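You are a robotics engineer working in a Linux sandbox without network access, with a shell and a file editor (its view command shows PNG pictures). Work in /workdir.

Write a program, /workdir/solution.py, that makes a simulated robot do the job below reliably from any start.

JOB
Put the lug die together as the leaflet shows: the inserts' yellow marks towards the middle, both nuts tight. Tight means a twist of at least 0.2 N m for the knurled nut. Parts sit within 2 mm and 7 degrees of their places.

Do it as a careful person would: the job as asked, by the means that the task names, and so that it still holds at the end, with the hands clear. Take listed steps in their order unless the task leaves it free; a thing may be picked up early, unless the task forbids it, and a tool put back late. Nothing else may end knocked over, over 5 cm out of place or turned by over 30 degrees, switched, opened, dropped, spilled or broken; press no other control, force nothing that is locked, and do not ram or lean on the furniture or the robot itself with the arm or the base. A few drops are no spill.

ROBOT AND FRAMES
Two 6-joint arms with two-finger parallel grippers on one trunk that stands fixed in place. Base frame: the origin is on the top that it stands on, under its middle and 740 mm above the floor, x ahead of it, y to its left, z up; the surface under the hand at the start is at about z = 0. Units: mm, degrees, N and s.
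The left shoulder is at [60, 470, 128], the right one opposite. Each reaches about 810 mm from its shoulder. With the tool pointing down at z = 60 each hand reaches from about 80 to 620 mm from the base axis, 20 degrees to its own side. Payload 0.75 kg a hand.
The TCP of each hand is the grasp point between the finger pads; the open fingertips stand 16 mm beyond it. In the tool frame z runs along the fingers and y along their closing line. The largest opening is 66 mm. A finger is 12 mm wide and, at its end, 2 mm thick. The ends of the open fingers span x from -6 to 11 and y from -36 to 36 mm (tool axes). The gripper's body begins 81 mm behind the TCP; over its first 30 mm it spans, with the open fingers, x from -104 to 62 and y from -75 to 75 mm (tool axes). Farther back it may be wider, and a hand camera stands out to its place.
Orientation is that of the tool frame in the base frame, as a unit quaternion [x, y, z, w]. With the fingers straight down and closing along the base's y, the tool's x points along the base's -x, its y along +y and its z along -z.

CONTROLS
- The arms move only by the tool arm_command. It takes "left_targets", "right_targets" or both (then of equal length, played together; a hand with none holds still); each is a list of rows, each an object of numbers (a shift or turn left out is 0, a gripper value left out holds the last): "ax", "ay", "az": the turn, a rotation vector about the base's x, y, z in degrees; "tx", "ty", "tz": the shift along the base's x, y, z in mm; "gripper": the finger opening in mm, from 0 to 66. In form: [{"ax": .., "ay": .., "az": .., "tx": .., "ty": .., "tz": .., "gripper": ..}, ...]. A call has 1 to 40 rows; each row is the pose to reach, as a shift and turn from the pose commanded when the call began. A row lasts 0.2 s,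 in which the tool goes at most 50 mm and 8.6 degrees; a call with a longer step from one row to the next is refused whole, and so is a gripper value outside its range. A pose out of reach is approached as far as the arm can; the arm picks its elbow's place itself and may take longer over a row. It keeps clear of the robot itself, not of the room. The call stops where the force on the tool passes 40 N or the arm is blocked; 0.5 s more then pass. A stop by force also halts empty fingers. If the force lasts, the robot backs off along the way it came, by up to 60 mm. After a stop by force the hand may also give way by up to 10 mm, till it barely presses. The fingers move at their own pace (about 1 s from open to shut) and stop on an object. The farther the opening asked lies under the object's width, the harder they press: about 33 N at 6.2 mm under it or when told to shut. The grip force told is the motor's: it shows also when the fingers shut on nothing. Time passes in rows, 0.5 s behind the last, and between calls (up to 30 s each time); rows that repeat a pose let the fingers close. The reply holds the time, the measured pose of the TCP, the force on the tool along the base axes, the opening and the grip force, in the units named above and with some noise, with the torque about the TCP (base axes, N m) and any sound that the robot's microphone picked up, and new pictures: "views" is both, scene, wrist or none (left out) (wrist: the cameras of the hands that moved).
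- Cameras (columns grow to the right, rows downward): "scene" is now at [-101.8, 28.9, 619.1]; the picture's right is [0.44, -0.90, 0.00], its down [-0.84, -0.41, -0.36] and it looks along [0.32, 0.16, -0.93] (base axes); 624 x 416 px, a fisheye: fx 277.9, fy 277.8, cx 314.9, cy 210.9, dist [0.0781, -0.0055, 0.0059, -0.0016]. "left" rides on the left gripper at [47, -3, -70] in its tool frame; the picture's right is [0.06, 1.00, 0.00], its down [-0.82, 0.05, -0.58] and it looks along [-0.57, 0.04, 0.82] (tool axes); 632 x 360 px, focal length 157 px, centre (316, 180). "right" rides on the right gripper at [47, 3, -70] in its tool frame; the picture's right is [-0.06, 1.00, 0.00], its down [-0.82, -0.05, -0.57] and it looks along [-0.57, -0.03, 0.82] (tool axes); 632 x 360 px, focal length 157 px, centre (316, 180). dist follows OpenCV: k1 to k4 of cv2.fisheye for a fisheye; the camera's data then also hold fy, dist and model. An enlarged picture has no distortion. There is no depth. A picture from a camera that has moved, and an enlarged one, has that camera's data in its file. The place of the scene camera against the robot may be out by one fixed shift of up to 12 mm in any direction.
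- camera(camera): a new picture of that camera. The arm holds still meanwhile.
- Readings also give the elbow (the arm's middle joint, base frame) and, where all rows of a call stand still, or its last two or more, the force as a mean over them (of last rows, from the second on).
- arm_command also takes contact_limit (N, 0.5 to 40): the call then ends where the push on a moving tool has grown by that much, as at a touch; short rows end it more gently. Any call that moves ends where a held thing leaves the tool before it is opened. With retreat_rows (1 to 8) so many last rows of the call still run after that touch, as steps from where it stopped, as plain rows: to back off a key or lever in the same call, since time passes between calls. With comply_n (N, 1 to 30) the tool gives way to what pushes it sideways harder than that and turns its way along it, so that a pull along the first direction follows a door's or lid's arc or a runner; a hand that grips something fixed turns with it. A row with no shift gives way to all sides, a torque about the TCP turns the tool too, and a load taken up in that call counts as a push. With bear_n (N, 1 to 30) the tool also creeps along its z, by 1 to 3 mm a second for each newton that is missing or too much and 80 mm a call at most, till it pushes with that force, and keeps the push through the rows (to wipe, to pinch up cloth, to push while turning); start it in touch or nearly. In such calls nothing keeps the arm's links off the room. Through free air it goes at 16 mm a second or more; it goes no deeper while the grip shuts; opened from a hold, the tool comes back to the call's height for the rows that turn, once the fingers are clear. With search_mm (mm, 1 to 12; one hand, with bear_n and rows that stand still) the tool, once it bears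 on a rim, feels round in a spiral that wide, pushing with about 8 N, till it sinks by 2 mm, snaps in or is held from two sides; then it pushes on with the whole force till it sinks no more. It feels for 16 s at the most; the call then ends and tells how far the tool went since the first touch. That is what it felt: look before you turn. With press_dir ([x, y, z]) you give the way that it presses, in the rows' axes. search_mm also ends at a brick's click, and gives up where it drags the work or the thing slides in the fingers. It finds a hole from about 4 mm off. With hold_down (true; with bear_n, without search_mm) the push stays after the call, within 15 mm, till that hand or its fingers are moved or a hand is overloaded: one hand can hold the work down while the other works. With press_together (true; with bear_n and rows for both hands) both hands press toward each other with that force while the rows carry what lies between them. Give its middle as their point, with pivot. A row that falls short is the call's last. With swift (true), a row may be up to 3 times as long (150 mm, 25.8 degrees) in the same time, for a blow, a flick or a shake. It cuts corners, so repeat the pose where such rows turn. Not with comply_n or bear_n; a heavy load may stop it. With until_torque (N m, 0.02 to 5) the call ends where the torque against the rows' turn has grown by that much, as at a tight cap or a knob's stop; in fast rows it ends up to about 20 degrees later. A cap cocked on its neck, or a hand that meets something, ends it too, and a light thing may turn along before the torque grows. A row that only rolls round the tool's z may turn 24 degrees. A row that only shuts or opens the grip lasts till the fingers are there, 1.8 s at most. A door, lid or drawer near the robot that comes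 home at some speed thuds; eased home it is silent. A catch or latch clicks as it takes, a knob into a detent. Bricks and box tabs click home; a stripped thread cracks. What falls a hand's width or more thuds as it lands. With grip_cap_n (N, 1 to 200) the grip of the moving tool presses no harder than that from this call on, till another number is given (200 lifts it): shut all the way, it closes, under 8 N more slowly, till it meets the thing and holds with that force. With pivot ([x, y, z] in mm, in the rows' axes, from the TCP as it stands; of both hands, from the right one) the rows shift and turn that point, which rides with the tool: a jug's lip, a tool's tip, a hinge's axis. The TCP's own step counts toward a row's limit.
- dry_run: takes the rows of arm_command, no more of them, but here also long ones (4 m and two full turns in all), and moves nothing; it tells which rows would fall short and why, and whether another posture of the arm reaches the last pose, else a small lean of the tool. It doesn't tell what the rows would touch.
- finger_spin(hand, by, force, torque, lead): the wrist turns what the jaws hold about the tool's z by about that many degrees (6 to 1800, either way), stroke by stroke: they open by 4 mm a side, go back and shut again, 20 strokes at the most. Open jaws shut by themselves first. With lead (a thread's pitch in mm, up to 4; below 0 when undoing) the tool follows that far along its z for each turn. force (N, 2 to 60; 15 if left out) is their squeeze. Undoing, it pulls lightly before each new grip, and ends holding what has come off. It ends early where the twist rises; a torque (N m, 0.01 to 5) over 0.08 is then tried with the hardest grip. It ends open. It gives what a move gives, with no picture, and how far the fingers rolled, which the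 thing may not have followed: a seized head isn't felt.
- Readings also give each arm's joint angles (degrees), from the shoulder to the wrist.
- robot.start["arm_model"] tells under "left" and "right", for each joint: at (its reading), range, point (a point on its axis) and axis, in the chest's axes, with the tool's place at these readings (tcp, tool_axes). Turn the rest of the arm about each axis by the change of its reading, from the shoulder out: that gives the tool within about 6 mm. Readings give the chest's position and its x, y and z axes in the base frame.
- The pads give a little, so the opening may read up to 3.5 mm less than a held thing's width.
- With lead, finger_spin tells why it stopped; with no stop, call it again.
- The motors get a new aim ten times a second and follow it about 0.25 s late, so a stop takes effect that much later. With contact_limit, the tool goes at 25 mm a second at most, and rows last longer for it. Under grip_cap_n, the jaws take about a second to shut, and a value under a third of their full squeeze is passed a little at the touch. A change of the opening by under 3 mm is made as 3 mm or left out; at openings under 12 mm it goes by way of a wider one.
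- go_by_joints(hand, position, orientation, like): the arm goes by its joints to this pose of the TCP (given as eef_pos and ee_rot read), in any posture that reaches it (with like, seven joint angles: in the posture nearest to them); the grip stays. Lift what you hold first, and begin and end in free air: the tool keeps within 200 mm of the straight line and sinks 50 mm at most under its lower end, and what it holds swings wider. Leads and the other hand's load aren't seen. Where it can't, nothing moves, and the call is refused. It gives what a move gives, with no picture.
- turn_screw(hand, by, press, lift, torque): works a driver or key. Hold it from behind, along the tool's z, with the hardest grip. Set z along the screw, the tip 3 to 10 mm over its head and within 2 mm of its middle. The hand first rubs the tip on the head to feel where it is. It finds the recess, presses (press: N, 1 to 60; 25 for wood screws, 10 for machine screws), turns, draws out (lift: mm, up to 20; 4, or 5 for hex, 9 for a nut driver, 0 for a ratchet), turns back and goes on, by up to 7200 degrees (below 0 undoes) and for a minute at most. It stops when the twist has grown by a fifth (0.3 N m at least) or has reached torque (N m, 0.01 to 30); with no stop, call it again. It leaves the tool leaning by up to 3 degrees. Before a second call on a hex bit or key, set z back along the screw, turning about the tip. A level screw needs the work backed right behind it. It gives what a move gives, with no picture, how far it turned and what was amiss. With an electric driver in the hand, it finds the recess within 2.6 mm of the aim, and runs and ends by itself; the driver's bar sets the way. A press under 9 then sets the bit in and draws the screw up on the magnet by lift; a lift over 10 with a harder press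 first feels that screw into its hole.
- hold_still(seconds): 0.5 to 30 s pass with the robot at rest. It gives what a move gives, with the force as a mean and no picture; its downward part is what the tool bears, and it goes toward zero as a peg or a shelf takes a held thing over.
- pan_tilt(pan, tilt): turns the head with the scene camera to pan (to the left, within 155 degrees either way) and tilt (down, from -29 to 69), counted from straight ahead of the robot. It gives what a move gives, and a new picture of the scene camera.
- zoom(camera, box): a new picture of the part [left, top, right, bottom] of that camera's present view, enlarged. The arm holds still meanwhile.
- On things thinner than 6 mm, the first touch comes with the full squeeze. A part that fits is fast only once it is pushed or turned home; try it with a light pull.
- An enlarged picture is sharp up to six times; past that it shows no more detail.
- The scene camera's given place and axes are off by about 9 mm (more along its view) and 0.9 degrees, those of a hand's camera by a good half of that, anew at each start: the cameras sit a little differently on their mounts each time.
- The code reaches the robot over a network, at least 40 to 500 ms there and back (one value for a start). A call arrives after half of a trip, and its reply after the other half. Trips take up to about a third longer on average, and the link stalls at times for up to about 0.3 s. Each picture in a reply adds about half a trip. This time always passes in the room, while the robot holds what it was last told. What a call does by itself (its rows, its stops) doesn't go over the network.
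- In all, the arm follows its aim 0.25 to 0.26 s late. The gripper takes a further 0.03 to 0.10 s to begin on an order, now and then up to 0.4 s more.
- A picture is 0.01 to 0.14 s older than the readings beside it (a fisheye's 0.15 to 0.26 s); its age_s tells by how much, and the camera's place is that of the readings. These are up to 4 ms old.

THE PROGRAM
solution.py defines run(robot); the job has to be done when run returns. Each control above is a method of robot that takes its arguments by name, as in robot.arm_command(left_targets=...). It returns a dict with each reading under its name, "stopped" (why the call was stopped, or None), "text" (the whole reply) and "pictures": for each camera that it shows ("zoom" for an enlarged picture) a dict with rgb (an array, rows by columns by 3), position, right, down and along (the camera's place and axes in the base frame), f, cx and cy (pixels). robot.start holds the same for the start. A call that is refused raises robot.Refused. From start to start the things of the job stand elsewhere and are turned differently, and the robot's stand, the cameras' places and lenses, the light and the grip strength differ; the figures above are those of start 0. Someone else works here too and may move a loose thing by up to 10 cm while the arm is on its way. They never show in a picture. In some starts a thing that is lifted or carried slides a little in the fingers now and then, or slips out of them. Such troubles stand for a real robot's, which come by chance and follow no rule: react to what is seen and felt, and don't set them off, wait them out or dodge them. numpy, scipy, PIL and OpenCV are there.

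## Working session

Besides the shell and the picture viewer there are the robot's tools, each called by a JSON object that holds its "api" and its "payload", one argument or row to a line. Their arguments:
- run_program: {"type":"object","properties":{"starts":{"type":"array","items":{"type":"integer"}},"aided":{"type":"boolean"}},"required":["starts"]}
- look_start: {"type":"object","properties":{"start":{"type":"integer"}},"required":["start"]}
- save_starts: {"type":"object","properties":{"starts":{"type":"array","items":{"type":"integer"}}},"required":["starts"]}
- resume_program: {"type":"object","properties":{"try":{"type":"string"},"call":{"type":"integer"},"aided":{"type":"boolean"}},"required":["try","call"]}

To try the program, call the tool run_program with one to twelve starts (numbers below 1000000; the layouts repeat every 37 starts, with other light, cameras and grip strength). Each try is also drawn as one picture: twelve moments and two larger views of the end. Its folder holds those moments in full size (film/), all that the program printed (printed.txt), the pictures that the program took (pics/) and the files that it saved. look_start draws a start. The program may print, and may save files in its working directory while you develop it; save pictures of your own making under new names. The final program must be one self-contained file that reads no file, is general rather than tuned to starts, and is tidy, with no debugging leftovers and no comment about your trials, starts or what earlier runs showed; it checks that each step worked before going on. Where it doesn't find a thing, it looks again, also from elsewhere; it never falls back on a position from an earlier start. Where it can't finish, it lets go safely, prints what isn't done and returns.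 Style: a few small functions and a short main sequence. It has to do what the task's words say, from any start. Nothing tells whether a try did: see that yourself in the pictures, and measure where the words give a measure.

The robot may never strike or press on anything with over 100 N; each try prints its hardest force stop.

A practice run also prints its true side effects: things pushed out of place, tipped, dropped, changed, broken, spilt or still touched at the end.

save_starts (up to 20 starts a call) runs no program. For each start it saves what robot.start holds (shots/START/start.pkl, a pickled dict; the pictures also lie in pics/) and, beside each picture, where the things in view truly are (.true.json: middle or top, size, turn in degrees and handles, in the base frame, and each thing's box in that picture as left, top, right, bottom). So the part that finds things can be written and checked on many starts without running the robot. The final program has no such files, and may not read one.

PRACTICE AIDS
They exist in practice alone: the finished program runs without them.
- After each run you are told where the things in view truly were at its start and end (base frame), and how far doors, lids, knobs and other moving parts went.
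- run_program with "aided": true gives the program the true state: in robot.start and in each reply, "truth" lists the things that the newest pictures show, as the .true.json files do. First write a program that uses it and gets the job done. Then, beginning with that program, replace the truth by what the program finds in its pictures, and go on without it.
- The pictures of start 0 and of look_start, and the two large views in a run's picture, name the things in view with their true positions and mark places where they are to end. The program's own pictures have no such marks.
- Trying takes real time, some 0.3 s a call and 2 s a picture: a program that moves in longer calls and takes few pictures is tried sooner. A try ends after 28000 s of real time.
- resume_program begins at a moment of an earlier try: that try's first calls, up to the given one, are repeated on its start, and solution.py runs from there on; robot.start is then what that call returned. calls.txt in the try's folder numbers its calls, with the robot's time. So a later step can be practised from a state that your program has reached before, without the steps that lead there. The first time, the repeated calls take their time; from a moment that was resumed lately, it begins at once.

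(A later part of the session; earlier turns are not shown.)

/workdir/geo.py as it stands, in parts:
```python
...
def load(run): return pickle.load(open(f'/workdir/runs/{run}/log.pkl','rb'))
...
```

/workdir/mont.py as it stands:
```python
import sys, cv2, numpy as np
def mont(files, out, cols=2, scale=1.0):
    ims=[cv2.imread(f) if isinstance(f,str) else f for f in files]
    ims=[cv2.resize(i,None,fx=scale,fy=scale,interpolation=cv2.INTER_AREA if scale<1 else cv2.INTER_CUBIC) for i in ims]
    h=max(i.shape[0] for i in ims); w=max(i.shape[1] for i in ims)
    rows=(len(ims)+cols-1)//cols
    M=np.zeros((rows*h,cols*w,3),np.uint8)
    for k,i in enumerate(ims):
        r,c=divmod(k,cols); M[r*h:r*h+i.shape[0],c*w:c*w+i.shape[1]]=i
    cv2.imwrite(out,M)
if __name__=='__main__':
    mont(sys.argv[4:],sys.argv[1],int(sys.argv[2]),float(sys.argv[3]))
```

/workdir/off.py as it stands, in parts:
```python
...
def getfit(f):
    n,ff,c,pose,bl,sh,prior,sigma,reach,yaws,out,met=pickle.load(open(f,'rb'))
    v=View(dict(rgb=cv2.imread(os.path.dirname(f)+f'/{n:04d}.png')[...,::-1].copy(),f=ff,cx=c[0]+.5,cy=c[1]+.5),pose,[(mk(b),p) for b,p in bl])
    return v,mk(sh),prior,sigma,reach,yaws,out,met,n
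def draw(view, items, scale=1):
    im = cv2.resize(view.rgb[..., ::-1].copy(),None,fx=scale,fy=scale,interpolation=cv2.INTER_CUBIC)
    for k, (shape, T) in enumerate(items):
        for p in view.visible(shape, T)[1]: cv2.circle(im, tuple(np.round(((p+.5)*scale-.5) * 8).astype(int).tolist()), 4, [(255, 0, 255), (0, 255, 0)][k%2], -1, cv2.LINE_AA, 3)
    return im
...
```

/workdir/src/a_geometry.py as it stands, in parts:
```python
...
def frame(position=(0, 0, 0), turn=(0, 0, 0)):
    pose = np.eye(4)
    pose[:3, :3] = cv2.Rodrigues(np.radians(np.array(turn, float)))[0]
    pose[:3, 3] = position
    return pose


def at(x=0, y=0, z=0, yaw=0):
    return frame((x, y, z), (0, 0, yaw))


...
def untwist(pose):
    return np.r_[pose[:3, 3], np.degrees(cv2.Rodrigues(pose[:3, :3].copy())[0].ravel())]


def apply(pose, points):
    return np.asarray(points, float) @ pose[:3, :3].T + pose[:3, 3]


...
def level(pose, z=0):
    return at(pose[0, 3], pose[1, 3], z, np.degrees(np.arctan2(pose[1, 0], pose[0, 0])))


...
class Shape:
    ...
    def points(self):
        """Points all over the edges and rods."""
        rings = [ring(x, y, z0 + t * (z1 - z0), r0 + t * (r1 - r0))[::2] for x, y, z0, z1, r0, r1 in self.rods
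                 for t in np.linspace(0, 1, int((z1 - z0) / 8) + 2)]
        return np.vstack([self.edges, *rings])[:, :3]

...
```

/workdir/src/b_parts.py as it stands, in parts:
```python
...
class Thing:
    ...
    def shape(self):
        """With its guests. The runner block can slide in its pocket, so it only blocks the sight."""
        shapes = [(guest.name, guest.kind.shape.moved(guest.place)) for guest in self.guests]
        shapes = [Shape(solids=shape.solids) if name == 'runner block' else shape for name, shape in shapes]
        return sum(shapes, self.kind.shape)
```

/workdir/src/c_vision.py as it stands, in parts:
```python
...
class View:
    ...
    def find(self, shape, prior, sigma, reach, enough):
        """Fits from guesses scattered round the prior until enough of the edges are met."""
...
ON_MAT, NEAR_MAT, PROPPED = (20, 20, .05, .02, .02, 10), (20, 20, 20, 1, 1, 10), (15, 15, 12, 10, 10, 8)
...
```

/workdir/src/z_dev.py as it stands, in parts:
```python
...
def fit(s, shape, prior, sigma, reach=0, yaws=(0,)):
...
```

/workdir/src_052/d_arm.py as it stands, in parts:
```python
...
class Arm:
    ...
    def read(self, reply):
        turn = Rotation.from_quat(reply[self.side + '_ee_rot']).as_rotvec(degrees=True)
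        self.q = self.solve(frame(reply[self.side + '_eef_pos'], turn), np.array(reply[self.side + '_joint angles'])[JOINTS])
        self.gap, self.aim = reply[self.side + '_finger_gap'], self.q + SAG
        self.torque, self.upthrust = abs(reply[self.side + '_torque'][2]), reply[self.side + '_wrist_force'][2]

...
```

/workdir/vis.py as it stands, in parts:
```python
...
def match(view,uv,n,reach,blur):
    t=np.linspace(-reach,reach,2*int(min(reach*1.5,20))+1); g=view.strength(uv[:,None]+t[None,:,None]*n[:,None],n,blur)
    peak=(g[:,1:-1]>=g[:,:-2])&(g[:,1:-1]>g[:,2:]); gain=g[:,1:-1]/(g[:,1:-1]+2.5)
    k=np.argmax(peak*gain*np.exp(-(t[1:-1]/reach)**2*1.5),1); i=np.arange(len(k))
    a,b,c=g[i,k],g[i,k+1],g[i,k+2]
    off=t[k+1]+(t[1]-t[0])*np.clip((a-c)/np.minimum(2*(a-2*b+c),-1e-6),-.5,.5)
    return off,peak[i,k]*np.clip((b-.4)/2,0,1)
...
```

```bash
cd /workdir && cat src/a_geometry.py; cat src/z_dev.py
```

```text
"""Puts the lug die together in the leaflet's order.

The head camera maps the table, each arm is calibrated by looking at a large part, and every
pick and placement is aimed by fitting edge models of the parts to the hand camera's pictures.
Units are mm and degrees; a pose is a 4 x 4 matrix, and a part's frame lies in its underside.
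"""
from contextlib import suppress
from dataclasses import dataclass, replace
from itertools import groupby, islice, product

import cv2
import numpy as np
from numpy.linalg import inv, norm
from scipy.optimize import least_squares
from scipy.spatial.transform import Rotation


class Trouble(Exception):
    """A step did not go as intended."""


# ---------------------------------------------------------------- poses

def frame(position=(0, 0, 0), turn=(0, 0, 0)):
    pose = np.eye(4)
    pose[:3, :3] = cv2.Rodrigues(np.radians(np.array(turn, float)))[0]
    pose[:3, 3] = position
    return pose


def at(x=0, y=0, z=0, yaw=0):
    return frame((x, y, z), (0, 0, yaw))


def twist(six):
    return frame(six[:3], six[3:])


def untwist(pose):
    return np.r_[pose[:3, 3], np.degrees(cv2.Rodrigues(pose[:3, :3].copy())[0].ravel())]


def apply(pose, points):
    return np.asarray(points, float) @ pose[:3, :3].T + pose[:3, 3]


def between(start, end):
    """Shift and turn from one pose to another, in the outer frame's axes."""
    return np.r_[end[:3, 3] - start[:3, 3], untwist(end @ inv(start))[3:]]


def shifted(pose, six):
    out = frame(turn=six[3:]) @ pose
    out[:3, 3] = pose[:3, 3] + six[:3]
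    return out


def raised(pose, height):
    return at(z=height) @ pose


def beyond(vector, zone):
    """What is left of the vector outside a zone round nought."""
    return vector * max(0, 1 - zone / (norm(vector) + 1e-9))


def level(pose, z=0):
    return at(pose[0, 3], pose[1, 3], z, np.degrees(np.arctan2(pose[1, 0], pose[0, 0])))


def lies_flat(pose):
    return pose[2, 3] < 5 and pose[2, 2] > .995


DOWN = frame(turn=(0, 180, 0))


# ---------------------------------------------------------------- shapes

def line(a, b, step=2.0):
    """Edge samples as rows of point and direction."""
    a, b = np.array(a, float), np.array(b, float)
    n = max(2, round(norm(b - a) / step))
    return np.c_[a + np.outer((np.arange(n) + .5) / n, b - a), np.tile((b - a) / norm(b - a), (n, 1))]


def ring(x, y, z, r):
    a = np.linspace(0, 2 * np.pi, int(16 + 2 * r), endpoint=False)
    return np.c_[x + r * np.cos(a), y + r * np.sin(a), z + 0 * a, -np.sin(a), np.cos(a), 0 * a]


def corners(z, length, width, x=0, y=0):
    return [(x + i * length / 2, y + j * width / 2, z) for i, j in ((1, 1), (-1, 1), (-1, -1), (1, -1))]


def loop(points, step=2.0):
    return np.vstack([line(points[i - 1], point, step) for i, point in enumerate(points)])


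def cuboid(length, width, height):
    low, high = corners(0, length, width), corners(height, length, width)
    return np.vstack([loop(low, 4), loop(high), *map(line, low, high)])


def block(x0, x1, y0, y1, z0, z1):
    """A convex solid: planes whose rows times (x, y, z, 1) are all negative inside."""
    return np.c_[np.r_[np.eye(3), -np.eye(3)], [-x1, -y1, -z1, x0, y0, z0]]


def slab(length, width, height):
    return block(-length / 2, length / 2, -width / 2, width / 2, 0, height)


class Shape:
    """Edges, convex solids, and upright rods given as (x, y, z0, z1, r0, r1)."""

    def __init__(self, edges=(), solids=(), rods=()):
        self.edges = np.vstack([np.zeros((0, 6)), *edges])
        self.solids, self.rods = list(solids), list(rods)

    def __add__(self, other):
        return Shape([self.edges, other.edges], self.solids + other.solids, self.rods + other.rods)

    def moved(self, pose):
        edges = np.c_[apply(pose, self.edges[:, :3]), self.edges[:, 3:] @ pose[:3, :3].T]
        rods = [(*apply(pose, (x, y, z0)), apply(pose, (x, y, z1))[2], r0, r1)
                for x, y, z0, z1, r0, r1 in self.rods]
        return Shape([edges], [planes @ inv(pose) for planes in self.solids], rods)

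    def points(self):
        """Points all over the edges and rods."""
        rings = [ring(x, y, z0 + t * (z1 - z0), r0 + t * (r1 - r0))[::2] for x, y, z0, z1, r0, r1 in self.rods
                 for t in np.linspace(0, 1, int((z1 - z0) / 8) + 2)]
        return np.vstack([self.edges, *rings])[:, :3]

    def outline(self, eye):
        """The edges, and the rods' flanks as seen from the eye."""
        out = [self.edges]
        for x, y, z0, z1, r0, r1 in self.rods:
            cos = (r0 + (r1 - r0) * (eye[2] - z0) / (z1 - z0)) / (np.hypot(eye[0] - x, eye[1] - y) + 1e-6)
            for side in (1, -1) if abs(cos) < .97 else ():
                a = np.arctan2(eye[1] - y, eye[0] - x) + side * np.arccos(cos)
                out.append(line((x + r0 * np.cos(a), y + r0 * np.sin(a), z0),
                                (x + r1 * np.cos(a), y + r1 * np.sin(a), z1), 1.5))
        return np.vstack(out)

    def hides(self, points, eye, slack=.2):
        rays = eye - points + 1e-7
        hidden = np.zeros(len(points), bool)
        for planes in self.solids:
            rate = rays @ planes[:, :3].T
            t = -(points @ planes[:, :3].T + planes[:, 3] + slack) / rate
            hidden |= np.where(rate < 0, t, 0).max(1) < np.where(rate > 0, t, 1).min(1)
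        for x, y, z0, z1, r0, r1 in self.rods:
            a, b = (z0 + slack - points[:, 2]) / rays[:, 2], (z1 - slack - points[:, 2]) / rays[:, 2]
            first, last = np.maximum(np.minimum(a, b), 0), np.minimum(np.maximum(a, b), 1)
            off = points[:, :2] - (x, y)
            t = np.clip(-(off * rays[:, :2]).sum(1) / (rays[:, :2] ** 2).sum(1), first, last)
            radius = r0 + (r1 - r0) * (points[:, 2] + t * rays[:, 2] - z0) / (z1 - z0) - slack
            hidden |= (first < last) & (norm(off + t[:, None] * rays[:, :2], axis=1) < radius)
        return hidden

    def distance(self, points):
        """About how near the points come to the solids; negative inside."""
        return min((points @ planes[:, :3].T + planes[:, 3]).max(1).min(initial=99) for planes in self.solids)


class Tipped(Shape):
    """A shape in a pose in which its rods are not upright."""

    def __init__(self, shape, pose):
        moved = shape.moved(pose)
        super().__init__([moved.edges], moved.solids)
        self.upright, self.pose = shape, pose

    def outline(self, eye):
        return Shape([self.upright.outline(apply(inv(self.pose), eye))]).moved(self.pose).edges

    def hides(self, points, eye):
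        return self.upright.hides(apply(inv(self.pose), points), apply(inv(self.pose), eye))


def plate(length, width, height, *edges, rods=()):
    return Shape([cuboid(length, width, height), *edges], [slab(length, width, height)], rods)


def turned(*steps, rings=()):
    """A round part from (z0, z1, r0, r1) sections and (z, r) rims."""
    return Shape([ring(0, 0, z, r) for z, r in rings], rods=[(0, 0, *step) for step in steps])


TIP, PAD = 15.5, 3.0  # the fingertips' z and the pads' middle x, in the tool frame


def fingers(gap, margin=0.0):
    solids = []
    for s in (1, -1):
        planes = np.array([(0, -s, 0, gap / 2), (0, s, .43, -gap / 2 - 1.5 - .43 * TIP), (0, s, 0, -gap / 2 - 25),
                           (1, 0, .2, -8.5 - .2 * TIP), (-1, 0, .36, -2.5 - .36 * TIP), (0, 0, 1, -TIP), (0, 0, -1, -85)])
        solids.append(planes / norm(planes[:, :3], axis=1, keepdims=True) - (0, 0, 0, margin))
    return Shape(solids=solids)


PALM = Shape(solids=[block(-36, 34, -60, 60, -85, -48), block(-28, 28, -75, 75, -112, -80),
                     block(28, 62, -14, 14, -100, -66), block(-104, -28, -32, 32, -150, -103),
                     block(-36, 36, -36, 36, -240, -110)])
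OPEN_HAND = PALM + fingers(66)




# ================================================================ development hooks
import os, pickle, sys, time, traceback, json
np.set_printoptions(precision=2, suppress=True, linewidth=200)
class Overtime(BaseException): pass
T0 = time.time()
class Rec:
    def __init__(s, robot):
        s.r, s.start, s.Refused, s.n, s.log, s.last, s.real = robot, robot.start, robot.Refused, 0, [], {}, 0
    def __getattr__(s, name):
        f = getattr(s.r, name)
        def g(**k):
            if s.n > 2100 or time.time() - T0 > 5400: raise Overtime
            t = time.time(); o = f(**k); s.n += 1; s.real += time.time() - t; s.last.update(o)
            if 'sound' in o.get('text', '') or o.get('stopped') and 'search_mm' not in k:
                P('  !!', name, o.get('stopped'), [l for l in o['text'].split('\n') if 'sound' in l])
            if 'truth' in o and o.get('pictures'): s.truth = o['truth']
            if s.n % 50 == 0: pickle.dump(s.log, open('log.pkl', 'wb'))
            s.log.append((s.n, name, k, {a: b for a, b in o.items() if a not in ('pictures', 'text')}))
            return o
        return g
R = None; NF = [0]; TAG = ['']
def P(*a):
    with open('dev.txt', 'a') as f: print(f'[{R.n}]', *a, file=f)
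def draw(view, items):
    im = view.rgb[..., ::-1].copy()
    for k, (shape, T) in enumerate(items):
        for p in view.visible(shape, T)[1]: cv2.circle(im, tuple(np.round(p * 8).astype(int).tolist()), 4, [(255, 0, 255), (0, 255, 0)][k], -1, cv2.LINE_AA, 3)
    return im
_fit = View.fit; HOLD = []
def fit(s, shape, prior, sigma, reach=0, yaws=(0,)):
    pose, met = _fit(s, shape, prior, sigma, reach, yaws)
    if s.rgb.shape[0] < 400:
        who = sys._getframe(1).f_code.co_name
        if who == 'check_hold':
            HOLD.append((met, s, shape, prior, sigma, pose)); return pose, met
        if who in ('inspect', '<listcomp>') and met < .5: return pose, met
        NF[0] += 1; name = f'fits/{R.n:04d}_{NF[0]:03d}_{who}'
        os.makedirs('fits', exist_ok=True); cv2.imwrite(name + '.jpg', draw(s, [(shape, pose)]))
        if who != 'find': P(f'  fit {NF[0]} {who} met {met:.2f} n {len(s.visible(shape, pose)[0])} f {s.f:.0f}', untwist(inv(prior) @ pose))
        pickle.dump((R.n, s.f, s.centre, s.pose, [({k: v for k, v in b.__dict__.items() if k != "upright"}, p) for b, p in s.blockers], {k: v for k, v in shape.__dict__.items() if k != "upright"}, prior, sigma, reach, yaws, pose, met), open(name + '.pkl', 'wb'))
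        cv2.imwrite(f'fits/{R.n:04d}.png', s.rgb[..., ::-1])
    return pose, met
View.fit = fit
def wrap(owner, name, after=None, before=None):
    f = getattr(owner, name) if owner else globals()[name]
    def g(*a, **k):
        n = R.n
        if before: before(*a, **k)
        o = f(*a, **k)
        if after: after(o, R.n - n, *a, **k)
        return o
    setattr(owner, name, g) if owner else globals().__setitem__(name, g)
def miss(arm, goal): return np.r_[arm.miss(goal), between(goal, arm.tool())[3:]]
GOAL = [None]; TRAIL = []
def sink_before(arm, goal, *a): GOAL[0] = goal; TRAIL.clear()
def sink_after(o, n, arm, goal, floor=0, gates=(0,)):
    gate = gates[0]
    near = [m for m in TRAIL if abs(m[2] - gate) < 2.2]
    P(f'  sink {o:.2f} in {n}', miss(arm, goal), 'F', R.last[arm.side + '_wrist_force'], 'gate', ' '.join('%.1f@%.1f' % (norm(m[:2]), m[2] - gate) for m in near) if arm.load else '')
wrap(Arm, 'sink', sink_after, sink_before)
wrap(Arm, 'nudge', lambda o, n, arm, *a: GOAL[0] is not None and TRAIL.append(arm.miss(GOAL[0])))
wrap(Arm, 'heave', lambda o, n, arm: P('  heave', arm.q), lambda arm: P('  heave from', arm.q, arm.strain(arm.q, arm.mass)))
wrap(Arm, 'rub', lambda o, n, arm, r: P(f'  rub {r}', miss(arm, GOAL[0]), 'F', R.last[arm.side + '_wrist_force']))
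wrap(Cell, 'tow', lambda o, n, c, a, b: P('  towed', untwist(c.base.pose)[[0, 1, 5]]), lambda c, a, b: P('TOW', untwist(a)[[0, 1, 5]], untwist(b)[[0, 1, 5]]))
wrap(Cell, 'scout', lambda o, n, c, name: P('SCOUT', name, o[0].pose[:2, 3]))
wrap(Arm, 'nudge', lambda o, n, arm, *a: len(a) == 30 and P('  pulled', apply(arm.tool(), (0, 0, TIP)), R.last[arm.side + '_wrist_force']))
wrap(Cell, 'put_down', None, lambda *a: P('PUTDOWN'))
wrap(Arm, 'grip', lambda o, n, arm, gap: P('  grip', gap, '->', arm.gap))
wrap(Arm, 'learn', lambda o, n, arm, s, p: len(s) > 7 and P('  learn', arm.error, 'rms %.2f' % arm.misfit(arm.error, s, p)[:-15].std()))
wrap(Cell, 'pick', None, lambda c, arm, part, grasp, source: P('PICK', arm.side, part.name, untwist(source)[[0, 1, 5]], 'lean %.0f' % np.degrees(np.arcsin(grasp[0, 2])), 'q', arm.joints(source @ grasp).round(), 'st %.0f' % norm(arm.stretch(source @ grasp))))
wrap(Cell, 'put_in', None, lambda c, arm, seat, turn: P('PUT', seat.name, seat.place[:3, 3], 'turn %.0f' % untwist(turn)[5]))
wrap(Cell, 'survey', lambda o, n, c: P('SURVEY', len(c.things), [(t.name[:3], *untwist(t.pose)[[0, 1, 5]].round().astype(int).tolist()) for t in c.things]))
def held_note(o, n, cell, arm):
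    met, s, shape, prior, sigma, pose = HOLD[0]; got = arm.tool() @ arm.load[1]
    best = max(HOLD, key=lambda h: h[0]); chosen = min(HOLD, key=lambda h: norm(h[5] - got)); NF[0] += 1; name = f'fits/{R.n:04d}_{NF[0]:03d}_hold'
    P(f'  hold {NF[0]} met {met:.2f} best {best[0]:.2f}', 'SLID' if chosen is not HOLD[0] else '', untwist(inv(prior) @ got), 'gap', arm.gap)
    cv2.imwrite(name + '.jpg', draw(s, [(shape, got)])); cv2.imwrite(f'fits/{R.n:04d}.png', s.rgb[..., ::-1])
    pickle.dump((R.n, s.f, s.centre, s.pose, [({k: v for k, v in b.__dict__.items() if k != "upright"}, p) for b, p in s.blockers], {k: v for k, v in shape.__dict__.items() if k != "upright"}, prior, sigma, 0, (0,), got, met), open(name + '.pkl', 'wb'))
    HOLD.clear()
wrap(Cell, 'check_hold', held_note)
wrap(Arm, 'roll', lambda o, n, arm, *a, **k: P('  roll %.0f T %.2f' % (arm.q[5], arm.torque), apply(arm.tool(), (0, 0, TIP))))
wrap(Arm, 'slide', lambda o, n, arm, goal, way, floor: P(f'  slide in {n}', miss(arm, goal), 'along %.1f' % (arm.miss(goal)[:2] @ way), 'F', R.last[arm.side + '_wrist_force']))
wrap(None, 'wring', lambda o, n, arm, *a: P('  WRING %.2f in %d' % (o, n)))
wrap(Cell, 'shows_seated', lambda o, *a: o or P('NOT SEATED'), lambda *a: P('CHECK'))
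wrap(Cell, 'recover', None, lambda *a: P('RECOVER'))
def noisy(name):
    f = getattr(Cell, name)
    def g(*a):
        try: return f(*a)
        except Exception as e: P('TROUBLE', name, type(e).__name__, str(e)[:200], '' if isinstance(e, Trouble) else traceback.format_exc()[-600:]); raise
    setattr(Cell, name, g)
for name in ('draw_die_near', 'fill', 'tighten', 'calibrate', 'recover', 'survey'): noisy(name)
_pt = photograph_table
def photograph_table(robot, pan):
    view = _pt(robot, pan); cv2.imwrite(f'map{R.n:04d}.png', view.rgb[..., ::-1]); pickle.dump((view.f, view.centre, view.pose), open(f'map{R.n:04d}.pkl', 'wb')); return view
def save(cell, seats, k):
    start = {a: b for a, b in cell.robot.start.items()}
    robot = cell.robot; cell.robot = None
    for a in cell.arms: a.robot = None
    import io
    class Pk(pickle.Pickler):
        def persistent_id(s, o):
            if isinstance(o, Kind): return ('kind', next(n for n in KINDS if KINDS[n] is o))
            if isinstance(o, type) and o.__name__ in ('Cell', 'Arm', 'Thing', 'Seat', 'Shape'): return ('cls', o.__name__)
    with open(f'state{k:02d}.pkl', 'wb') as f: Pk(f).dump((cell, seats, k, robot.start, R.n))
    cell.robot = robot
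    for a in cell.arms: a.robot = robot
def restore(path):
    class Up(pickle.Unpickler):
        def persistent_load(s, p): return KINDS[p[1]] if p[0] == 'kind' else globals()[p[1]]
    cell, seats, k, R.start, R.n = Up(open(path, 'rb')).load()
    cell.robot = R; cell.__dict__.setdefault('setbacks', [])
    for a in cell.arms: a.robot = R
    for a in cell.arms: a.keep_out = apply(level(frame(a.pivots[0])), KEEP_OUT.points())
    old, seats = seats, leaflet_steps()
    for seat, was in zip(seats, old): seat.part, seat.place = was.part, was.place
    return cell, seats, k
def run(robot):
    global R
    R = Rec(robot); t0 = time.time()
    try:
        if 'experiment' in globals(): experiment(R); pickle.dump(R.log, open('log.pkl', 'wb')); return
        if RESUME: cell, seats, first = restore(RESUME)
        else:
            cell, seats, first = Cell(R), leaflet_steps(), 0
            cell.attempt(cell.survey)
            for arm in cell.arms if LAST else (): cell.attempt(cell.calibrate, arm)
            cell.attempt(cell.draw_die_near)
        steps = [(cell.fill, seat) for seat in seats] + [(cell.tighten, seat) for seat in seats[-2:]]
        for k in range(first, min(LAST, len(steps))):
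            save(cell, seats, k); P(f'===== STEP {k} {steps[k][1].name} real {time.time() - t0:.0f} robot {R.real:.0f} sim {R.last.get("time_s")}')
            cell.attempt(*steps[k])
        save(cell, seats, LAST); P('end of steps'); cell.park()
    except Overtime: P('OVERTIME'); print('overtime')
    except Exception:
        P(traceback.format_exc()[-700:]); print(traceback.format_exc()[-200:])
        with suppress(Exception): cell.attempt(cell.leave)
    pickle.dump(R.log, open('log.pkl', 'wb'))
```

```bash
cd /workdir && python3 -c "
import pickle
L=pickle.load(open('runs/053_start7/log.pkl','rb'))
for n,name,k,o in L:
    if 706<=n<=712 and name=='arm_command': print(n,len(k.get('left_targets',[])),o['left_joint angles'],o['left_eef_pos'],o['left_elbow'],o['left_wrist_force'],o.get('stopped'))
"; cat runs/053_start7/printed.txt | tail -12 | cut -c1-250; grep -l "was blocked" runs/*/dev.txt runs/*/printed.txt; ls runs/053_start7 | head -30
```

```text
707 3 [1.7, -18.2, 0.0, 102.1, 3.3, 96.2, 4.4] [320.3, 450.9, 264.0] [22.9, 471.2, 432.0] [1.4, -0.5, -0.2] None
708 18 [23.9, -31.5, 0.0, 139.7, 14.1, 64.8, -61.3] [229.9, 346.6, 128.5] [-36.9, 513.0, 415.0] [1.6, 3.0, -1.3] stopped in row 18 (left hand): the arm was blocked (upper arm on something outside); the commanded pose is now the measured one
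709 3 [23.8, -31.5, 0.0, 139.6, 14.2, 65.2, -61.5] [228.6, 346.8, 128.6] [-36.9, 513.0, 415.0] [-1.2, 0.4, 0.2] None
710 5 [23.8, -31.7, 0.0, 132.5, 13.4, 73.0, -59.5] [234.6, 344.4, 164.7] [-38.1, 512.9, 415.1] [0.9, 0.6, -0.3] stopped in row 5 (left hand): the arm was blocked (upper arm on something outside); the commanded pose is now the measured one
711 3 [23.8, -31.7, 0.0, 132.5, 13.4, 73.0, -59.5] [234.7, 344.3, 164.8] [-38.1, 512.9, 415.1] [-1.0, -0.2, -0.8] None
712 5 [23.2, -32.1, 0.0, 125.3, 13.1, 80.5, -58.3] [238.2, 344.8, 203.8] [-40.1, 513.0, 414.2] [7.7, -1.6, -5.0] None
Trying again: the ejector plate is not where it was
Trying again: the holder plate is not where it was
Trying again: the holder plate is not where it was
Trying again: the holder plate is not where it was
Trying again: the holder plate is not where it was
Trying again: the left arm was stopped: stopped in row 18 (left hand): the arm was blocked (upper arm on something outside); the commanded pose is now the measured one
Trying again: the left arm was stopped: stopped in row 5 (left hand): the arm was blocked (upper arm on something outside); the commanded pose is now the measured one
runs/013_start4/dev.txt
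runs/024_start5/dev.txt
runs/028_start5/dev.txt
runs/029_start5/dev.txt
runs/053_start7/dev.txt
runs/013_start4/printed.txt
runs/053_start7/printed.txt
calls.txt
dev.txt
film
film.png
fits
log.pkl
map0019.pkl
map0019.png
map0341.pkl
map0341.png
map0354.pkl
map0354.png
map0367.pkl
map0367.png
map0389.pkl
map0389.png
map0480.pkl
map0480.png
map0493.pkl
map0493.png
map0506.pkl
map0506.png
map0530.pkl
map0530.png
map0543.pkl
map0543.png
map0556.pkl
map0556.png
map0580.pkl
map0580.png
```

```bash
cd /workdir && cat > a16.py <<'E'
import pickle,glob,numpy as np
for f in sorted(glob.glob('runs/0[345][0-9]_start*/log.pkl')):
    if f[5:8] not in ('037','039','041','049','051','053','048'): continue
    try: L=pickle.load(open(f,'rb'))
    except Exception as e: continue
    q=np.array([o['left_joint angles'] for n,name,k,o in L if 'left_joint angles' in o])
    if not len(q): continue
    room=66-300*np.sin(np.radians(q[:,1]))*np.sin(np.radians(-q[:,0]))
    k=room.argmin()
    if room[k]<22: print(f[5:-8],'%.1f'%room[k],q[k][[0,1,3]],(room<12).sum())
E
python3 a16.py; cat t2.out | cut -c1-150 | tail -5; grep -n "blocked" runs/013_start4/dev.txt | head -3 | cut -c1-200
```

```text
037_start50 -0.3 [ 58.6 -15.  124.7] 5
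037_start51 8.0 [ 35.4 -19.5 127.1] 2
037_start52 -2.7 [ 57.2 -15.8 124.4] 2
037_start53 -2.2 [ 58.9 -15.4 128.2] 8
037_start55 19.6 [ 35.9 -15.3 123.3] 0
037_start74 -3.9 [ 48.6 -18.1 126.4] 9
037_start75 -2.0 [ 33.3 -24.4 133.1] 3
037_start79 18.9 [ 26.8 -20.4 129.9] 0
037_start87 -3.6 [ 58.4 -15.8 125.3] 4
039_start114 -0.1 [101.6 -13.  124.3] 3
039_start120 1.5 [ 75.9 -12.8 124. ] 2
039_start20 -25.9 [ 78.8 -18.2 132.3] 51
039_start22 -0.6 [ 49.  -17.1 124.5] 4
039_start23 2.8 [106.7 -12.7 120.2] 2
039_start24 19.9 [ 76.5  -9.1 119.4] 0
039_start53 -0.7 [ 49.9 -16.9 125. ] 5
039_start87 -2.6 [ 58.2 -15.6 125. ] 3
039_start91 -0.7 [117.4 -14.5 128.7] 5
039_start93 -1.0 [ 42.8 -19.2 128.7] 2
041_start117 -0.3 [ 58.7 -15.  111.2] 3
041_start20 0.2 [ 57.3 -15.1 111.6] 3
041_start57 3.5 [ 56.9 -14.4 111.2] 3
048_start200 -0.8 [ 85.4 -12.9 136.7] 2
048_start201 11.8 [ 58.7 -12.2 136.4] 1
049_start117 -0.3 [ 58.7 -15.  111.3] 3
049_start131 21.7 [ 80.6  -8.6 118.9] 0
049_start132 -2.4 [ 82.5 -13.3 125.1] 5
049_start135 19.3 [ 77.   -9.2 119.3] 0
049_start152 4.5 [ 50.1 -15.5 124.2] 2
049_start156 -0.3 [ 93.6 -12.8 125.2] 2
049_start159 21.6 [ 45.4 -12.  120.3] 0
049_start160 2.5 [ 51.5 -15.7 127. ] 2
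049_start34 21.9 [ 96.   -8.5 118.1] 0
053_start1 -3.6 [ 33.3 -25.  133.4] 24
053_start11 -0.0 [ 50.8 -16.5 123.2] 15
053_start3 -5.4 [ 71.9 -14.5 121. ] 13
053_start5 0.6 [ 54.7 -15.5 111.7] 3
053_start6 0.8 [ 75.  -13.  120.4] 2
053_start7 -2.5 [ 37.2 -22.2 139.4] 18
053_start8 -3.9 [ 94.  -13.5 128.5] 2
053_start9 -0.8 [ 57.  -15.4 111.7] 8
70
0 15 rail 1.95 1.89 | 1.37(6) ; nut 1.97 1.95 | 1.43(10) 1.36(2) ; spring 1.78 1.71 | 
1 15 rail 1.83 1.82 |  ; nut 1.93 1.92 | 1.42(7) 1.40(6) ; spring 1.77 1.67 | 1.52(2)
10 15 rail 1.91 1.91 |  ; nut 1.96 1.88 | 1.39(5) 1.34(2) ; spring 1.65 1.62 | 1.59(3) 1.57(3)
12 15 rail 1.93 1.90 |  ; nut 1.95 1.93 | 1.41(8) 1.33(8) ; spring 1.75 1.70 | 1.43(1) 1.40(0)
19:[27]   !! arm_command stopped in row 13 (left hand): the arm was blocked (upper arm on something outside); the commanded pose is now the measured one []
32:<run_path>.Trouble: the left arm was stopped: stopped in row 13 (left hand): the arm was blocked (upper arm on something outside); the commanded pose is now the measured one
```

```bash
cd /workdir && cat > a16.py <<'E'
import pickle,glob,numpy as np
out=[]
for f in sorted(glob.glob('runs/0[345][0-9]_start*/log.pkl')):
    if f[5:8] not in ('033','037','039','041','049','051','053','048'): continue
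    try: L=pickle.load(open(f,'rb'))
    except Exception as e: continue
    for side in ('left','right'):
        q=np.array([o[side+'_joint angles'] for n,name,k,o in L if side+'_joint angles' in o])
        if not len(q): continue
        k=q[:,1].argmin()
        out.append((q[k,1],f[5:-8],side,q[k][[0,1,3]].tolist()))
for o in sorted(out)[:24]: print(*o[1:])
E
python3 a16.py; sed -n 15,19p runs/013_start4/dev.txt | cut -c1-200
```

```text
039_start21 right [43.0, -43.5, 147.1]
053_start1 right [52.1, -42.8, 130.1]
053_start11 right [58.1, -42.7, 130.3]
033_start52 right [67.5, -42.1, 139.6]
053_start9 right [53.9, -41.5, 129.9]
033_start81 right [49.3, -40.5, 140.9]
039_start91 right [73.8, -39.5, 137.8]
033_start82 right [79.6, -39.4, 137.9]
033_start54 right [75.1, -39.1, 137.8]
049_start156 right [78.4, -39.0, 137.5]
039_start93 right [87.5, -36.2, 138.7]
037_start74 right [84.5, -34.5, 137.5]
037_start52 right [69.5, -34.4, 134.8]
053_start7 left [21.1, -33.8, 140.8]
039_start23 right [56.3, -32.9, 137.1]
039_start53 right [37.2, -32.7, 136.8]
039_start114 right [62.1, -32.3, 133.9]
033_start41 right [46.5, -31.5, 133.0]
049_start152 right [46.3, -31.2, 132.8]
048_start101 right [109.2, -30.7, 140.1]
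048_start27 right [107.9, -30.7, 141.1]
048_start64 right [107.1, -30.2, 139.4]
049_start131 right [60.6, -30.2, 133.2]
039_start20 right [61.0, -29.9, 132.9]
[22]    1.9 [-0.01 -0.1   0.06  0.01 -0.12 -0.01] [ 0.1  -0.    0.4  -0.11 -0.12  0.  ]
[23]    3.2 [-0.01 -0.07 -0.01  0.01 -0.07 -0.01] [ 0.2  -0.1   0.6  -0.11 -0.12  0.  ]
[24]    7.1 [-0.05 -0.1  -0.12 -0.07 -0.03 -0.16] [ 0.7   0.2   1.3  -0.1  -0.24 -0.11]
[25]    zoom [-0.01 -0.13 -0.05 -0.05 -0.06 -0.07] [ 0.35  0.06  1.23 -0.11 -0.23 -0.07]
[27]   !! arm_command stopped in row 13 (left hand): the arm was blocked (upper arm on something outside); the commanded pose is now the measured one []
```

View /workdir/runs/053_start7/film.png

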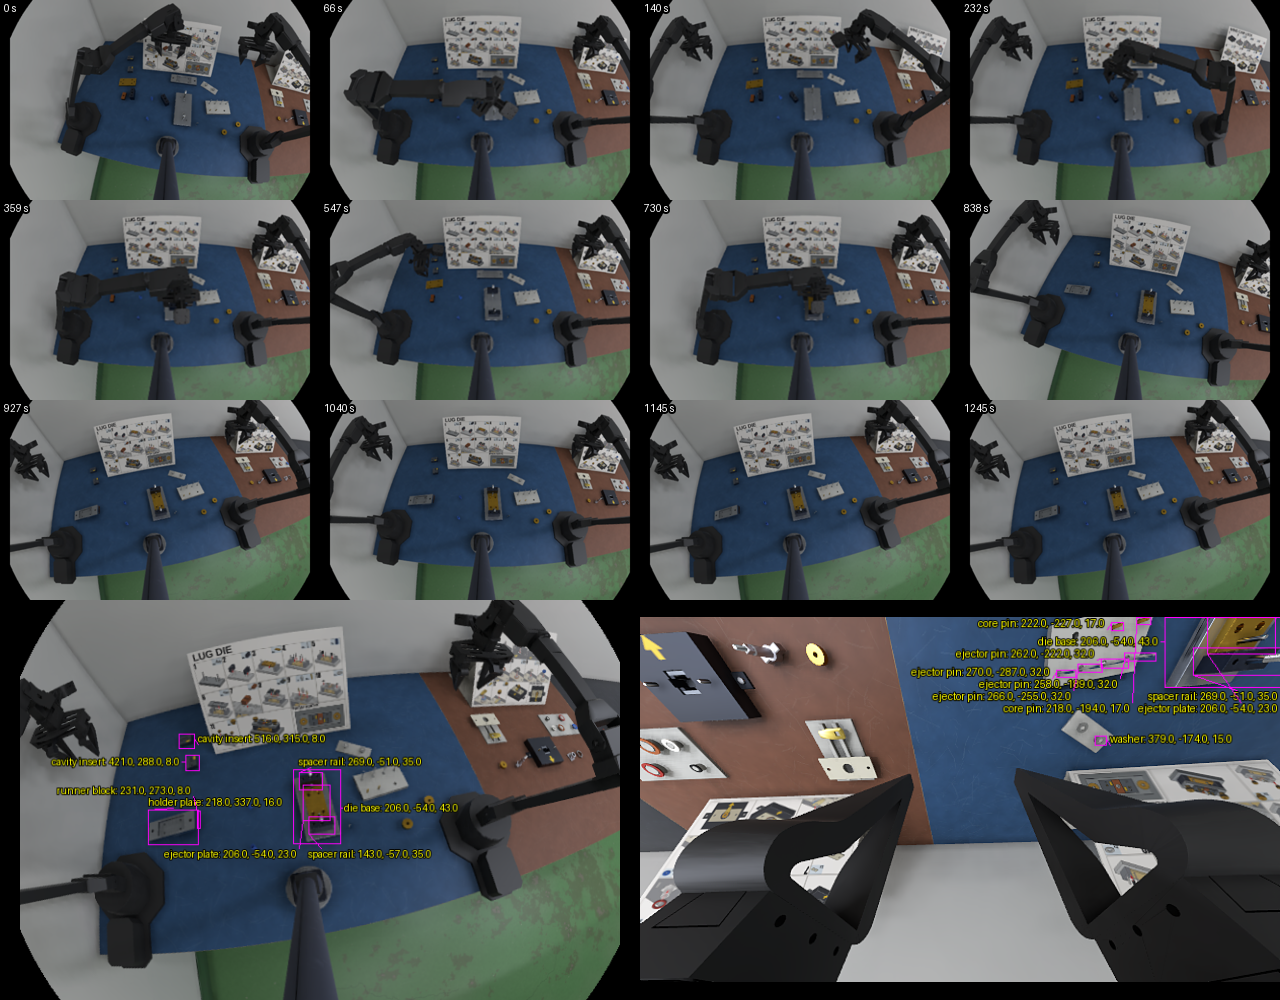

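```bash
cd /workdir && cat > a17.py <<'E'
import pickle,glob,re,numpy as np
for f in sorted(glob.glob('runs/0[2-5][0-9]_start*/dev.txt')):
    if f[5:8] in ('048','050','051','053'): continue
    T=open(f).read().split('\n')
    for i,l in enumerate(T):
        m=re.match(r'\[(\d+)\] TROUBLE (fill|tighten) .*(slipped out|leaves|left the|dropped|fell)',l)
        if m:
            n=int(m[1]); pk=[x for x in T[:i] if ' PICK ' in x][-1]; pn=int(re.match(r'\[(\d+)',pk)[1])
            print(f[5:-8],n,'after',n-pn,pk.split('PICK')[1][:48],'|',l[-70:])
E
python3 a17.py | cut -c1-200; grep -h "Trying again" runs/044_*/printed.txt runs/052_*/printed.txt | cut -c1-170 | sort | uniq -c; wc -l t2.out
```

```text
024_start19 155 after 18  left rail [313.09 181.45 -44.55] lean 0 q [ 49. | e held thing left the tool; the commanded pose is now the measured one
024_start8 196 after 17  left ejector plate [265.06 311.57  37.14] lean  | e held thing left the tool; the commanded pose is now the measured one
024_start8 233 after 18  left ejector plate [262.22 314.39  36.87] lean  | e held thing left the tool; the commanded pose is now the measured one
024_start8 542 after 35  right holder plate [267.61 -42.28  85.08] lean  | e held thing left the tool; the commanded pose is now the measured one
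028_start2 512 after 15  right holder plate [332.08  19.77  88.13] lean  | e held thing left the tool; the commanded pose is now the measured one
028_start8 246 after 14  left ejector plate [321.8  293.92  36.26] lean  | e held thing left the tool; the commanded pose is now the measured one
031_start43 310 after 16  left ejector plate [338.96 172.54 -78.  ] lean  |  held thing left the tool; the commanded pose is now the measured one 
031_start47 563 after 64  right holder plate [407.97 -29.71  74.19] lean  |  held thing left the tool; the commanded pose is now the measured one 
033_start50 139 after 15  left rail [247.41 273.45 -84.15] lean 0 q [ 44. |  held thing left the tool; the commanded pose is now the measured one 
037_start53 1004 after 43  right washer [ 339.01 -267.14  -25.34] lean 30  | [1004] TROUBLE fill Trouble the washer has slipped out 
037_start55 943 after 15  right nut [ 440.99 -116.38   75.  ] lean 30 q [ |  held thing left the tool; the commanded pose is now the measured one 
037_start79 543 after 15  right holder plate [405.05   8.54  75.96] lean  |  held thing left the tool; the commanded pose is now the measured one 
037_start87 659 after 112  left holder plate [387.51  35.81   1.77] lean 1 |  held thing left the tool; the commanded pose is now the measured one 
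049_start132 634 after 16  left insert [ 482.44  261.2  -111.23] lean -0 q |  held thing left the tool; the commanded pose is now the measured one 
049_start132 974 after 16  right nut [345.98 -79.05   0.  ] lean 30 q [ 65 |  held thing left the tool; the commanded pose is now the measured one 
049_start34 235 after 18  left ejector plate [286.23 210.77 -75.92] lean  |  held thing left the tool; the commanded pose is now the measured one 
      4 Trying again: no spring is in sight
      1 Trying again: the ejector plate is not where it was
      5 Trying again: the holder plate is out of reach
      1 Trying again: the left arm was stopped: stopped in row 19 (left hand): the held thing left the tool; the commanded pose is now the measured one
      2 Trying again: the left arm was stopped: stopped in row 6 (left hand): the held thing left the tool; the commanded pose is now the measured one
      1 Trying again: the left arm was stopped: stopped in row 7 (left hand): the held thing left the tool; the commanded pose is now the measured one
      4 Trying again: the rail is not where it was
      1 Trying again: the right arm was stopped: stopped in row 10 (right hand): the held thing left the tool; the commanded pose is now the measured one
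      1 Trying again: the right arm was stopped: stopped in row 5 (right hand): the held thing left the tool; the commanded pose is now the measured one
      2 Trying again: the right arm was stopped: stopped in row 6 (right hand): the held thing left the tool; the commanded pose is now the measured one
     11 Trying again: the spring is not where it was
      1 Trying again: the spring was not gripped
11 t2.out
```

```bash
cd /workdir && cat off.py mp.py | head -60; ls runs/053_start7/fits | grep -E "^(051[0-2]|056[0-2]|061[0-2]|076)" | head -20; ls runs/053_start5/fits | grep -E "^(028|033)" | head; cat t2.out | cut -c1-140
```

```text
import sys,time,pickle,glob,os
for f in sorted(glob.glob('/workdir/src/[a-e]_*.py')): exec(open(f).read())
from mont import mont
np.set_printoptions(precision=2,suppress=True,linewidth=200)
def mk(d):
    s=Shape(); s.__dict__.update(d); return s
def getfit(f):
    n,ff,c,pose,bl,sh,prior,sigma,reach,yaws,out,met=pickle.load(open(f,'rb'))
    v=View(dict(rgb=cv2.imread(os.path.dirname(f)+f'/{n:04d}.png')[...,::-1].copy(),f=ff,cx=c[0]+.5,cy=c[1]+.5),pose,[(mk(b),p) for b,p in bl])
    return v,mk(sh),prior,sigma,reach,yaws,out,met,n
def draw(view, items, scale=1):
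    im = cv2.resize(view.rgb[..., ::-1].copy(),None,fx=scale,fy=scale,interpolation=cv2.INTER_CUBIC)
    for k, (shape, T) in enumerate(items):
        for p in view.visible(shape, T)[1]: cv2.circle(im, tuple(np.round(((p+.5)*scale-.5) * 8).astype(int).tolist()), 4, [(255, 0, 255), (0, 255, 0)][k%2], -1, cv2.LINE_AA, 3)
    return im
class FakeRobot:
    def __init__(s,start): s.start=start
def start_of(run):
    return pickle.load(open(f'/workdir/shots/{int(run.split("start")[1])}/start.pkl','rb'))
def load_state(path):
    class Up(pickle.Unpickler):
        def persistent_load(s, p): return KINDS[p[1]] if p[0] == 'kind' else globals()[p[1]]
    cell, seats, k, start, n = Up(open(path, 'rb')).load(); cell.robot = FakeRobot(start)
    if 'fixtures' in cell.__dict__:
        f=cell.__dict__.pop('fixtures'); a=sum(len(s.points()) for s in ROBOT[1:])+len(POLE.points())+4*30; b=len(LEAFLET.points()); w=len(WALL.points())
        cell.standing=[s.points() for s in ROBOT]+[f[-2*w-b:-2*w],f[-2*w:-w],f[-w:]]
    cell.__dict__.setdefault('setbacks', [])
    for a in cell.arms: a.robot = cell.robot; a.keep_out = apply(level(frame(a.pivots[0])), KEEP_OUT.points())
    return cell, seats, k, n
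def trace(run, a, b, side, point=(PAD,0,TIP)):
    cell=load_state(sorted(glob.glob(f'runs/{run}/state*.pkl'))[-1])[0]; arm=cell.arms[side=='right']; T0=None
    for n,name,k,o in pickle.load(open(f'runs/{run}/log.pkl','rb')):
        if a<=n<=b and side+'_eef_pos' in o:
            arm.read(o); T=arm.tool(); T0=T if T0 is None else T0
            rows=k.get(side+'_targets',[{}]); last=np.array([rows[-1].get(x,0) for x in ('tx','ty','tz')])
            print(n,'%.1f'%o['time_s'],len(rows),last,'p',apply(T,point),'rot',between(T0,T)[3:],'F',o[side+'_wrist_force'],o[side+'_finger_gap'])
from off import *
from tr import things as tth
NAMES={'spacer rail':'rail','cavity insert':'insert','knurled nut':'nut','return spring':'spring'}
def getmap(f):
    ff,c,pose=pickle.load(open(f,'rb')); rgb=cv2.imread(f[:-3]+'png')[...,::-1].copy()
    return View(dict(rgb=rgb,f=ff,cx=c[0]+.5,cy=c[1]+.5),pose.copy())
def first_maps():
    out={}
    for run in sorted(glob.glob('runs/0[234]*_start*')):
        m=sorted(glob.glob(run+'/map00[01]*.pkl'))
        if m: out[run.split('start')[1]]=m[0]
    return out
WANT={name:KINDS[name].count for name in STATES if KINDS[name].face}
if __name__=='__main__':
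    M=first_maps(); print(len(M))
    rows=[]
    for s,f in M.items():
        v=getmap(f); w=warmth_of(v); leaf,th=read_table(v,WANT); row={}
        for t in th:
            l,b,z=t.kind.face; g=np.array([(x,y,z) for x in np.linspace(-.4,.4,9)*l for y in np.linspace(-.4,.4,7)*b])
            p=v.project(apply(t.pose,g)).astype(int); row.setdefault(t.name,[]).append(np.median(w[p[:,1],p[:,0]]))
        logs=np.log(v.rgb[::8,::8].astype('f4')+8); 
        print(s,len(th),'mat %.2f'%np.median(logs[...,0]-logs[...,2]),np.median(v.rgb[::8,::8].reshape(-1,3),0),' '.join(k[:3]+' '+'/'.join('%.2f'%x for x in r) for k,r in row.items()),flush=True)
0510.png
0510_097_locate.jpg
0510_097_locate.pkl
0511.png
0511_098_locate.jpg
0511_098_locate.pkl
0560.png
0560_099_locate.jpg
0560_099_locate.pkl
0561.png
0561_100_locate.jpg
0561_100_locate.pkl
0610.png
0610_101_locate.jpg
0610_101_locate.pkl
0611.png
0611_102_locate.jpg
0611_102_locate.pkl
0760.png
0760_107_inspect.jpg
0280.png
0280_088_locate.jpg
0280_088_locate.pkl
0281.png
0281_089_locate.jpg
0281_089_locate.pkl
0331.png
0331_090_locate.jpg
0331_090_locate.pkl
0332.png
70
0 15 rail 1.95 1.89 | 1.37(6) ; nut 1.97 1.95 | 1.43(10) 1.36(2) ; spring 1.78 1.71 | 
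1 15 rail 1.83 1.82 |  ; nut 1.93 1.92 | 1.42(7) 1.40(6) ; spring 1.77 1.67 | 1.52(2)
10 15 rail 1.91 1.91 |  ; nut 1.96 1.88 | 1.39(5) 1.34(2) ; spring 1.65 1.62 | 1.59(3) 1.57(3)
12 15 rail 1.93 1.90 |  ; nut 1.95 1.93 | 1.41(8) 1.33(8) ; spring 1.75 1.70 | 1.43(1) 1.40(0)
19 15 rail 1.94 1.89 |  ; nut 1.90 1.90 | 1.41(5) 1.37(7) ; spring 1.76 1.72 | 
2 15 rail 1.85 1.78 |  ; nut 1.94 1.89 | 1.41(10) 1.34(3) ; spring 1.58 1.43 | 1.36(3)
3 15 rail 1.86 1.84 |  ; nut 1.93 1.93 | 1.39(8) 1.37(9) ; spring 1.75 1.74 | 1.53(2)
5 15 rail 1.88 1.85 |  ; nut 1.93 1.92 | 1.35(3) 1.33(3) ; spring 1.65 1.62 | 1.46(2) 1.40(4)
6 15 rail 1.85 1.81 |  ; nut 1.95 1.93 | 1.41(8) 1.41(8) ; spring 1.70 1.59 | 1.39(4)
7 15 rail 1.86 1.84 |  ; nut 1.94 1.89 | 1.44(7) 1.44(7) ; spring 1.71 1.66 | 1.41(0)
8 15 rail 1.89 1.80 |  ; nut 1.95 1.93 | 1.47(7) 1.46(7) ; spring 1.86 1.74 | 
9 15 rail 1.90 1.89 |  ; nut 1.96 1.93 | 1.49(8) 1.49(7) ; spring 1.65 1.59 | 1.45(3) 1.36(6)
```

```bash
cd /workdir && cat > a18.py <<'E'
from off import *
cv2.setNumThreads(1)
def propped(shape, pose, eye):
    pts=shape.points()
    for way,tilt in product(range(0,360,45),(8,17)):
        t=level(pose)@at(yaw=way)@frame(turn=(0,tilt,0))@at(yaw=-way)
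        rise=-apply(t,pts)[:,2].min()
        if rise<26:
            ray=eye-t[:3,3]; yield frame(ray/ray[2]*rise)@t
ims=[]
for f in ['053_start7/fits/0511_098','053_start7/fits/0561_100','053_start7/fits/0611_102','053_start5/fits/0281_089','053_start5/fits/0332_091']:
    v,sh,prior,sigma,reach,yaws,out,met,n=getfit(glob.glob('runs/'+f+'*.pkl')[0])
    t=time.time(); p,m=v.find(sh,prior,PROPPED,15,.8); t1=time.time()
    print(f,'flat %.2f'%met,'find %.2f'%m,untwist(p),'%.1fs'%(t1-t))
    eye=np.array([-102,29,619.])
    fits=[v.fit(sh,v.fit(sh,g,PROPPED,15,(-8,0,8))[0],PROPPED,3) for g in propped(sh,prior,eye)]
    fits.sort(key=lambda x:-x[1]); print('   struct',len(fits),[round(x[1],2) for x in fits[:5]],untwist(fits[0][0]),'%.1fs'%(time.time()-t1))
    ims.append(draw(v,[(sh,p),(sh,fits[0][0])]))
cv2.imwrite('t.png',np.vstack([np.hstack(ims[:2]),np.hstack(ims[3:5])]))
E
python3 a18.py
```

```text
053_start7/fits/0511_098 flat 0.43 find 0.92 [224.83 333.79  10.07  -5.62   5.78  90.64] 1.4s
   struct 16 [np.float32(0.93), np.float32(0.93), np.float32(0.92), np.float32(0.92), np.float32(0.92)] [224.85 333.79  10.07  -5.76   5.63  90.65] 2.1s
053_start7/fits/0561_100 flat 0.47 find 0.95 [225.2  333.49   9.91  -5.59   5.57  90.58] 0.7s
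   struct 16 [np.float32(0.96), np.float32(0.95), np.float32(0.95), np.float32(0.95), np.float32(0.95)] [225.16 333.52   9.77  -5.46   5.5   90.54] 2.3s
053_start7/fits/0611_102 flat 0.46 find 0.98 [224.88 333.21   9.88  -5.58   5.72  90.54] 0.1s
   struct 16 [np.float32(0.98), np.float32(0.98), np.float32(0.98), np.float32(0.98), np.float32(0.98)] [224.88 333.21   9.88  -5.57   5.74  90.54] 1.7s
053_start5/fits/0281_089 flat 0.38 find 0.99 [409.2  190.84  13.63 -19.95   3.58 164.14] 1.6s
   struct 16 [np.float32(0.99), np.float32(0.99), np.float32(0.99), np.float32(0.99), np.float32(0.99)] [409.2  190.84  13.63 -19.95   3.58 164.14] 2.5s
053_start5/fits/0332_091 flat 0.35 find 0.99 [409.43 191.24  13.77 -21.2    3.24 163.97] 0.2s
   struct 16 [np.float32(0.99), np.float32(0.99), np.float32(0.99), np.float32(0.99), np.float32(0.99)] [409.43 191.24  13.77 -21.21   3.24 163.97] 2.2s
```

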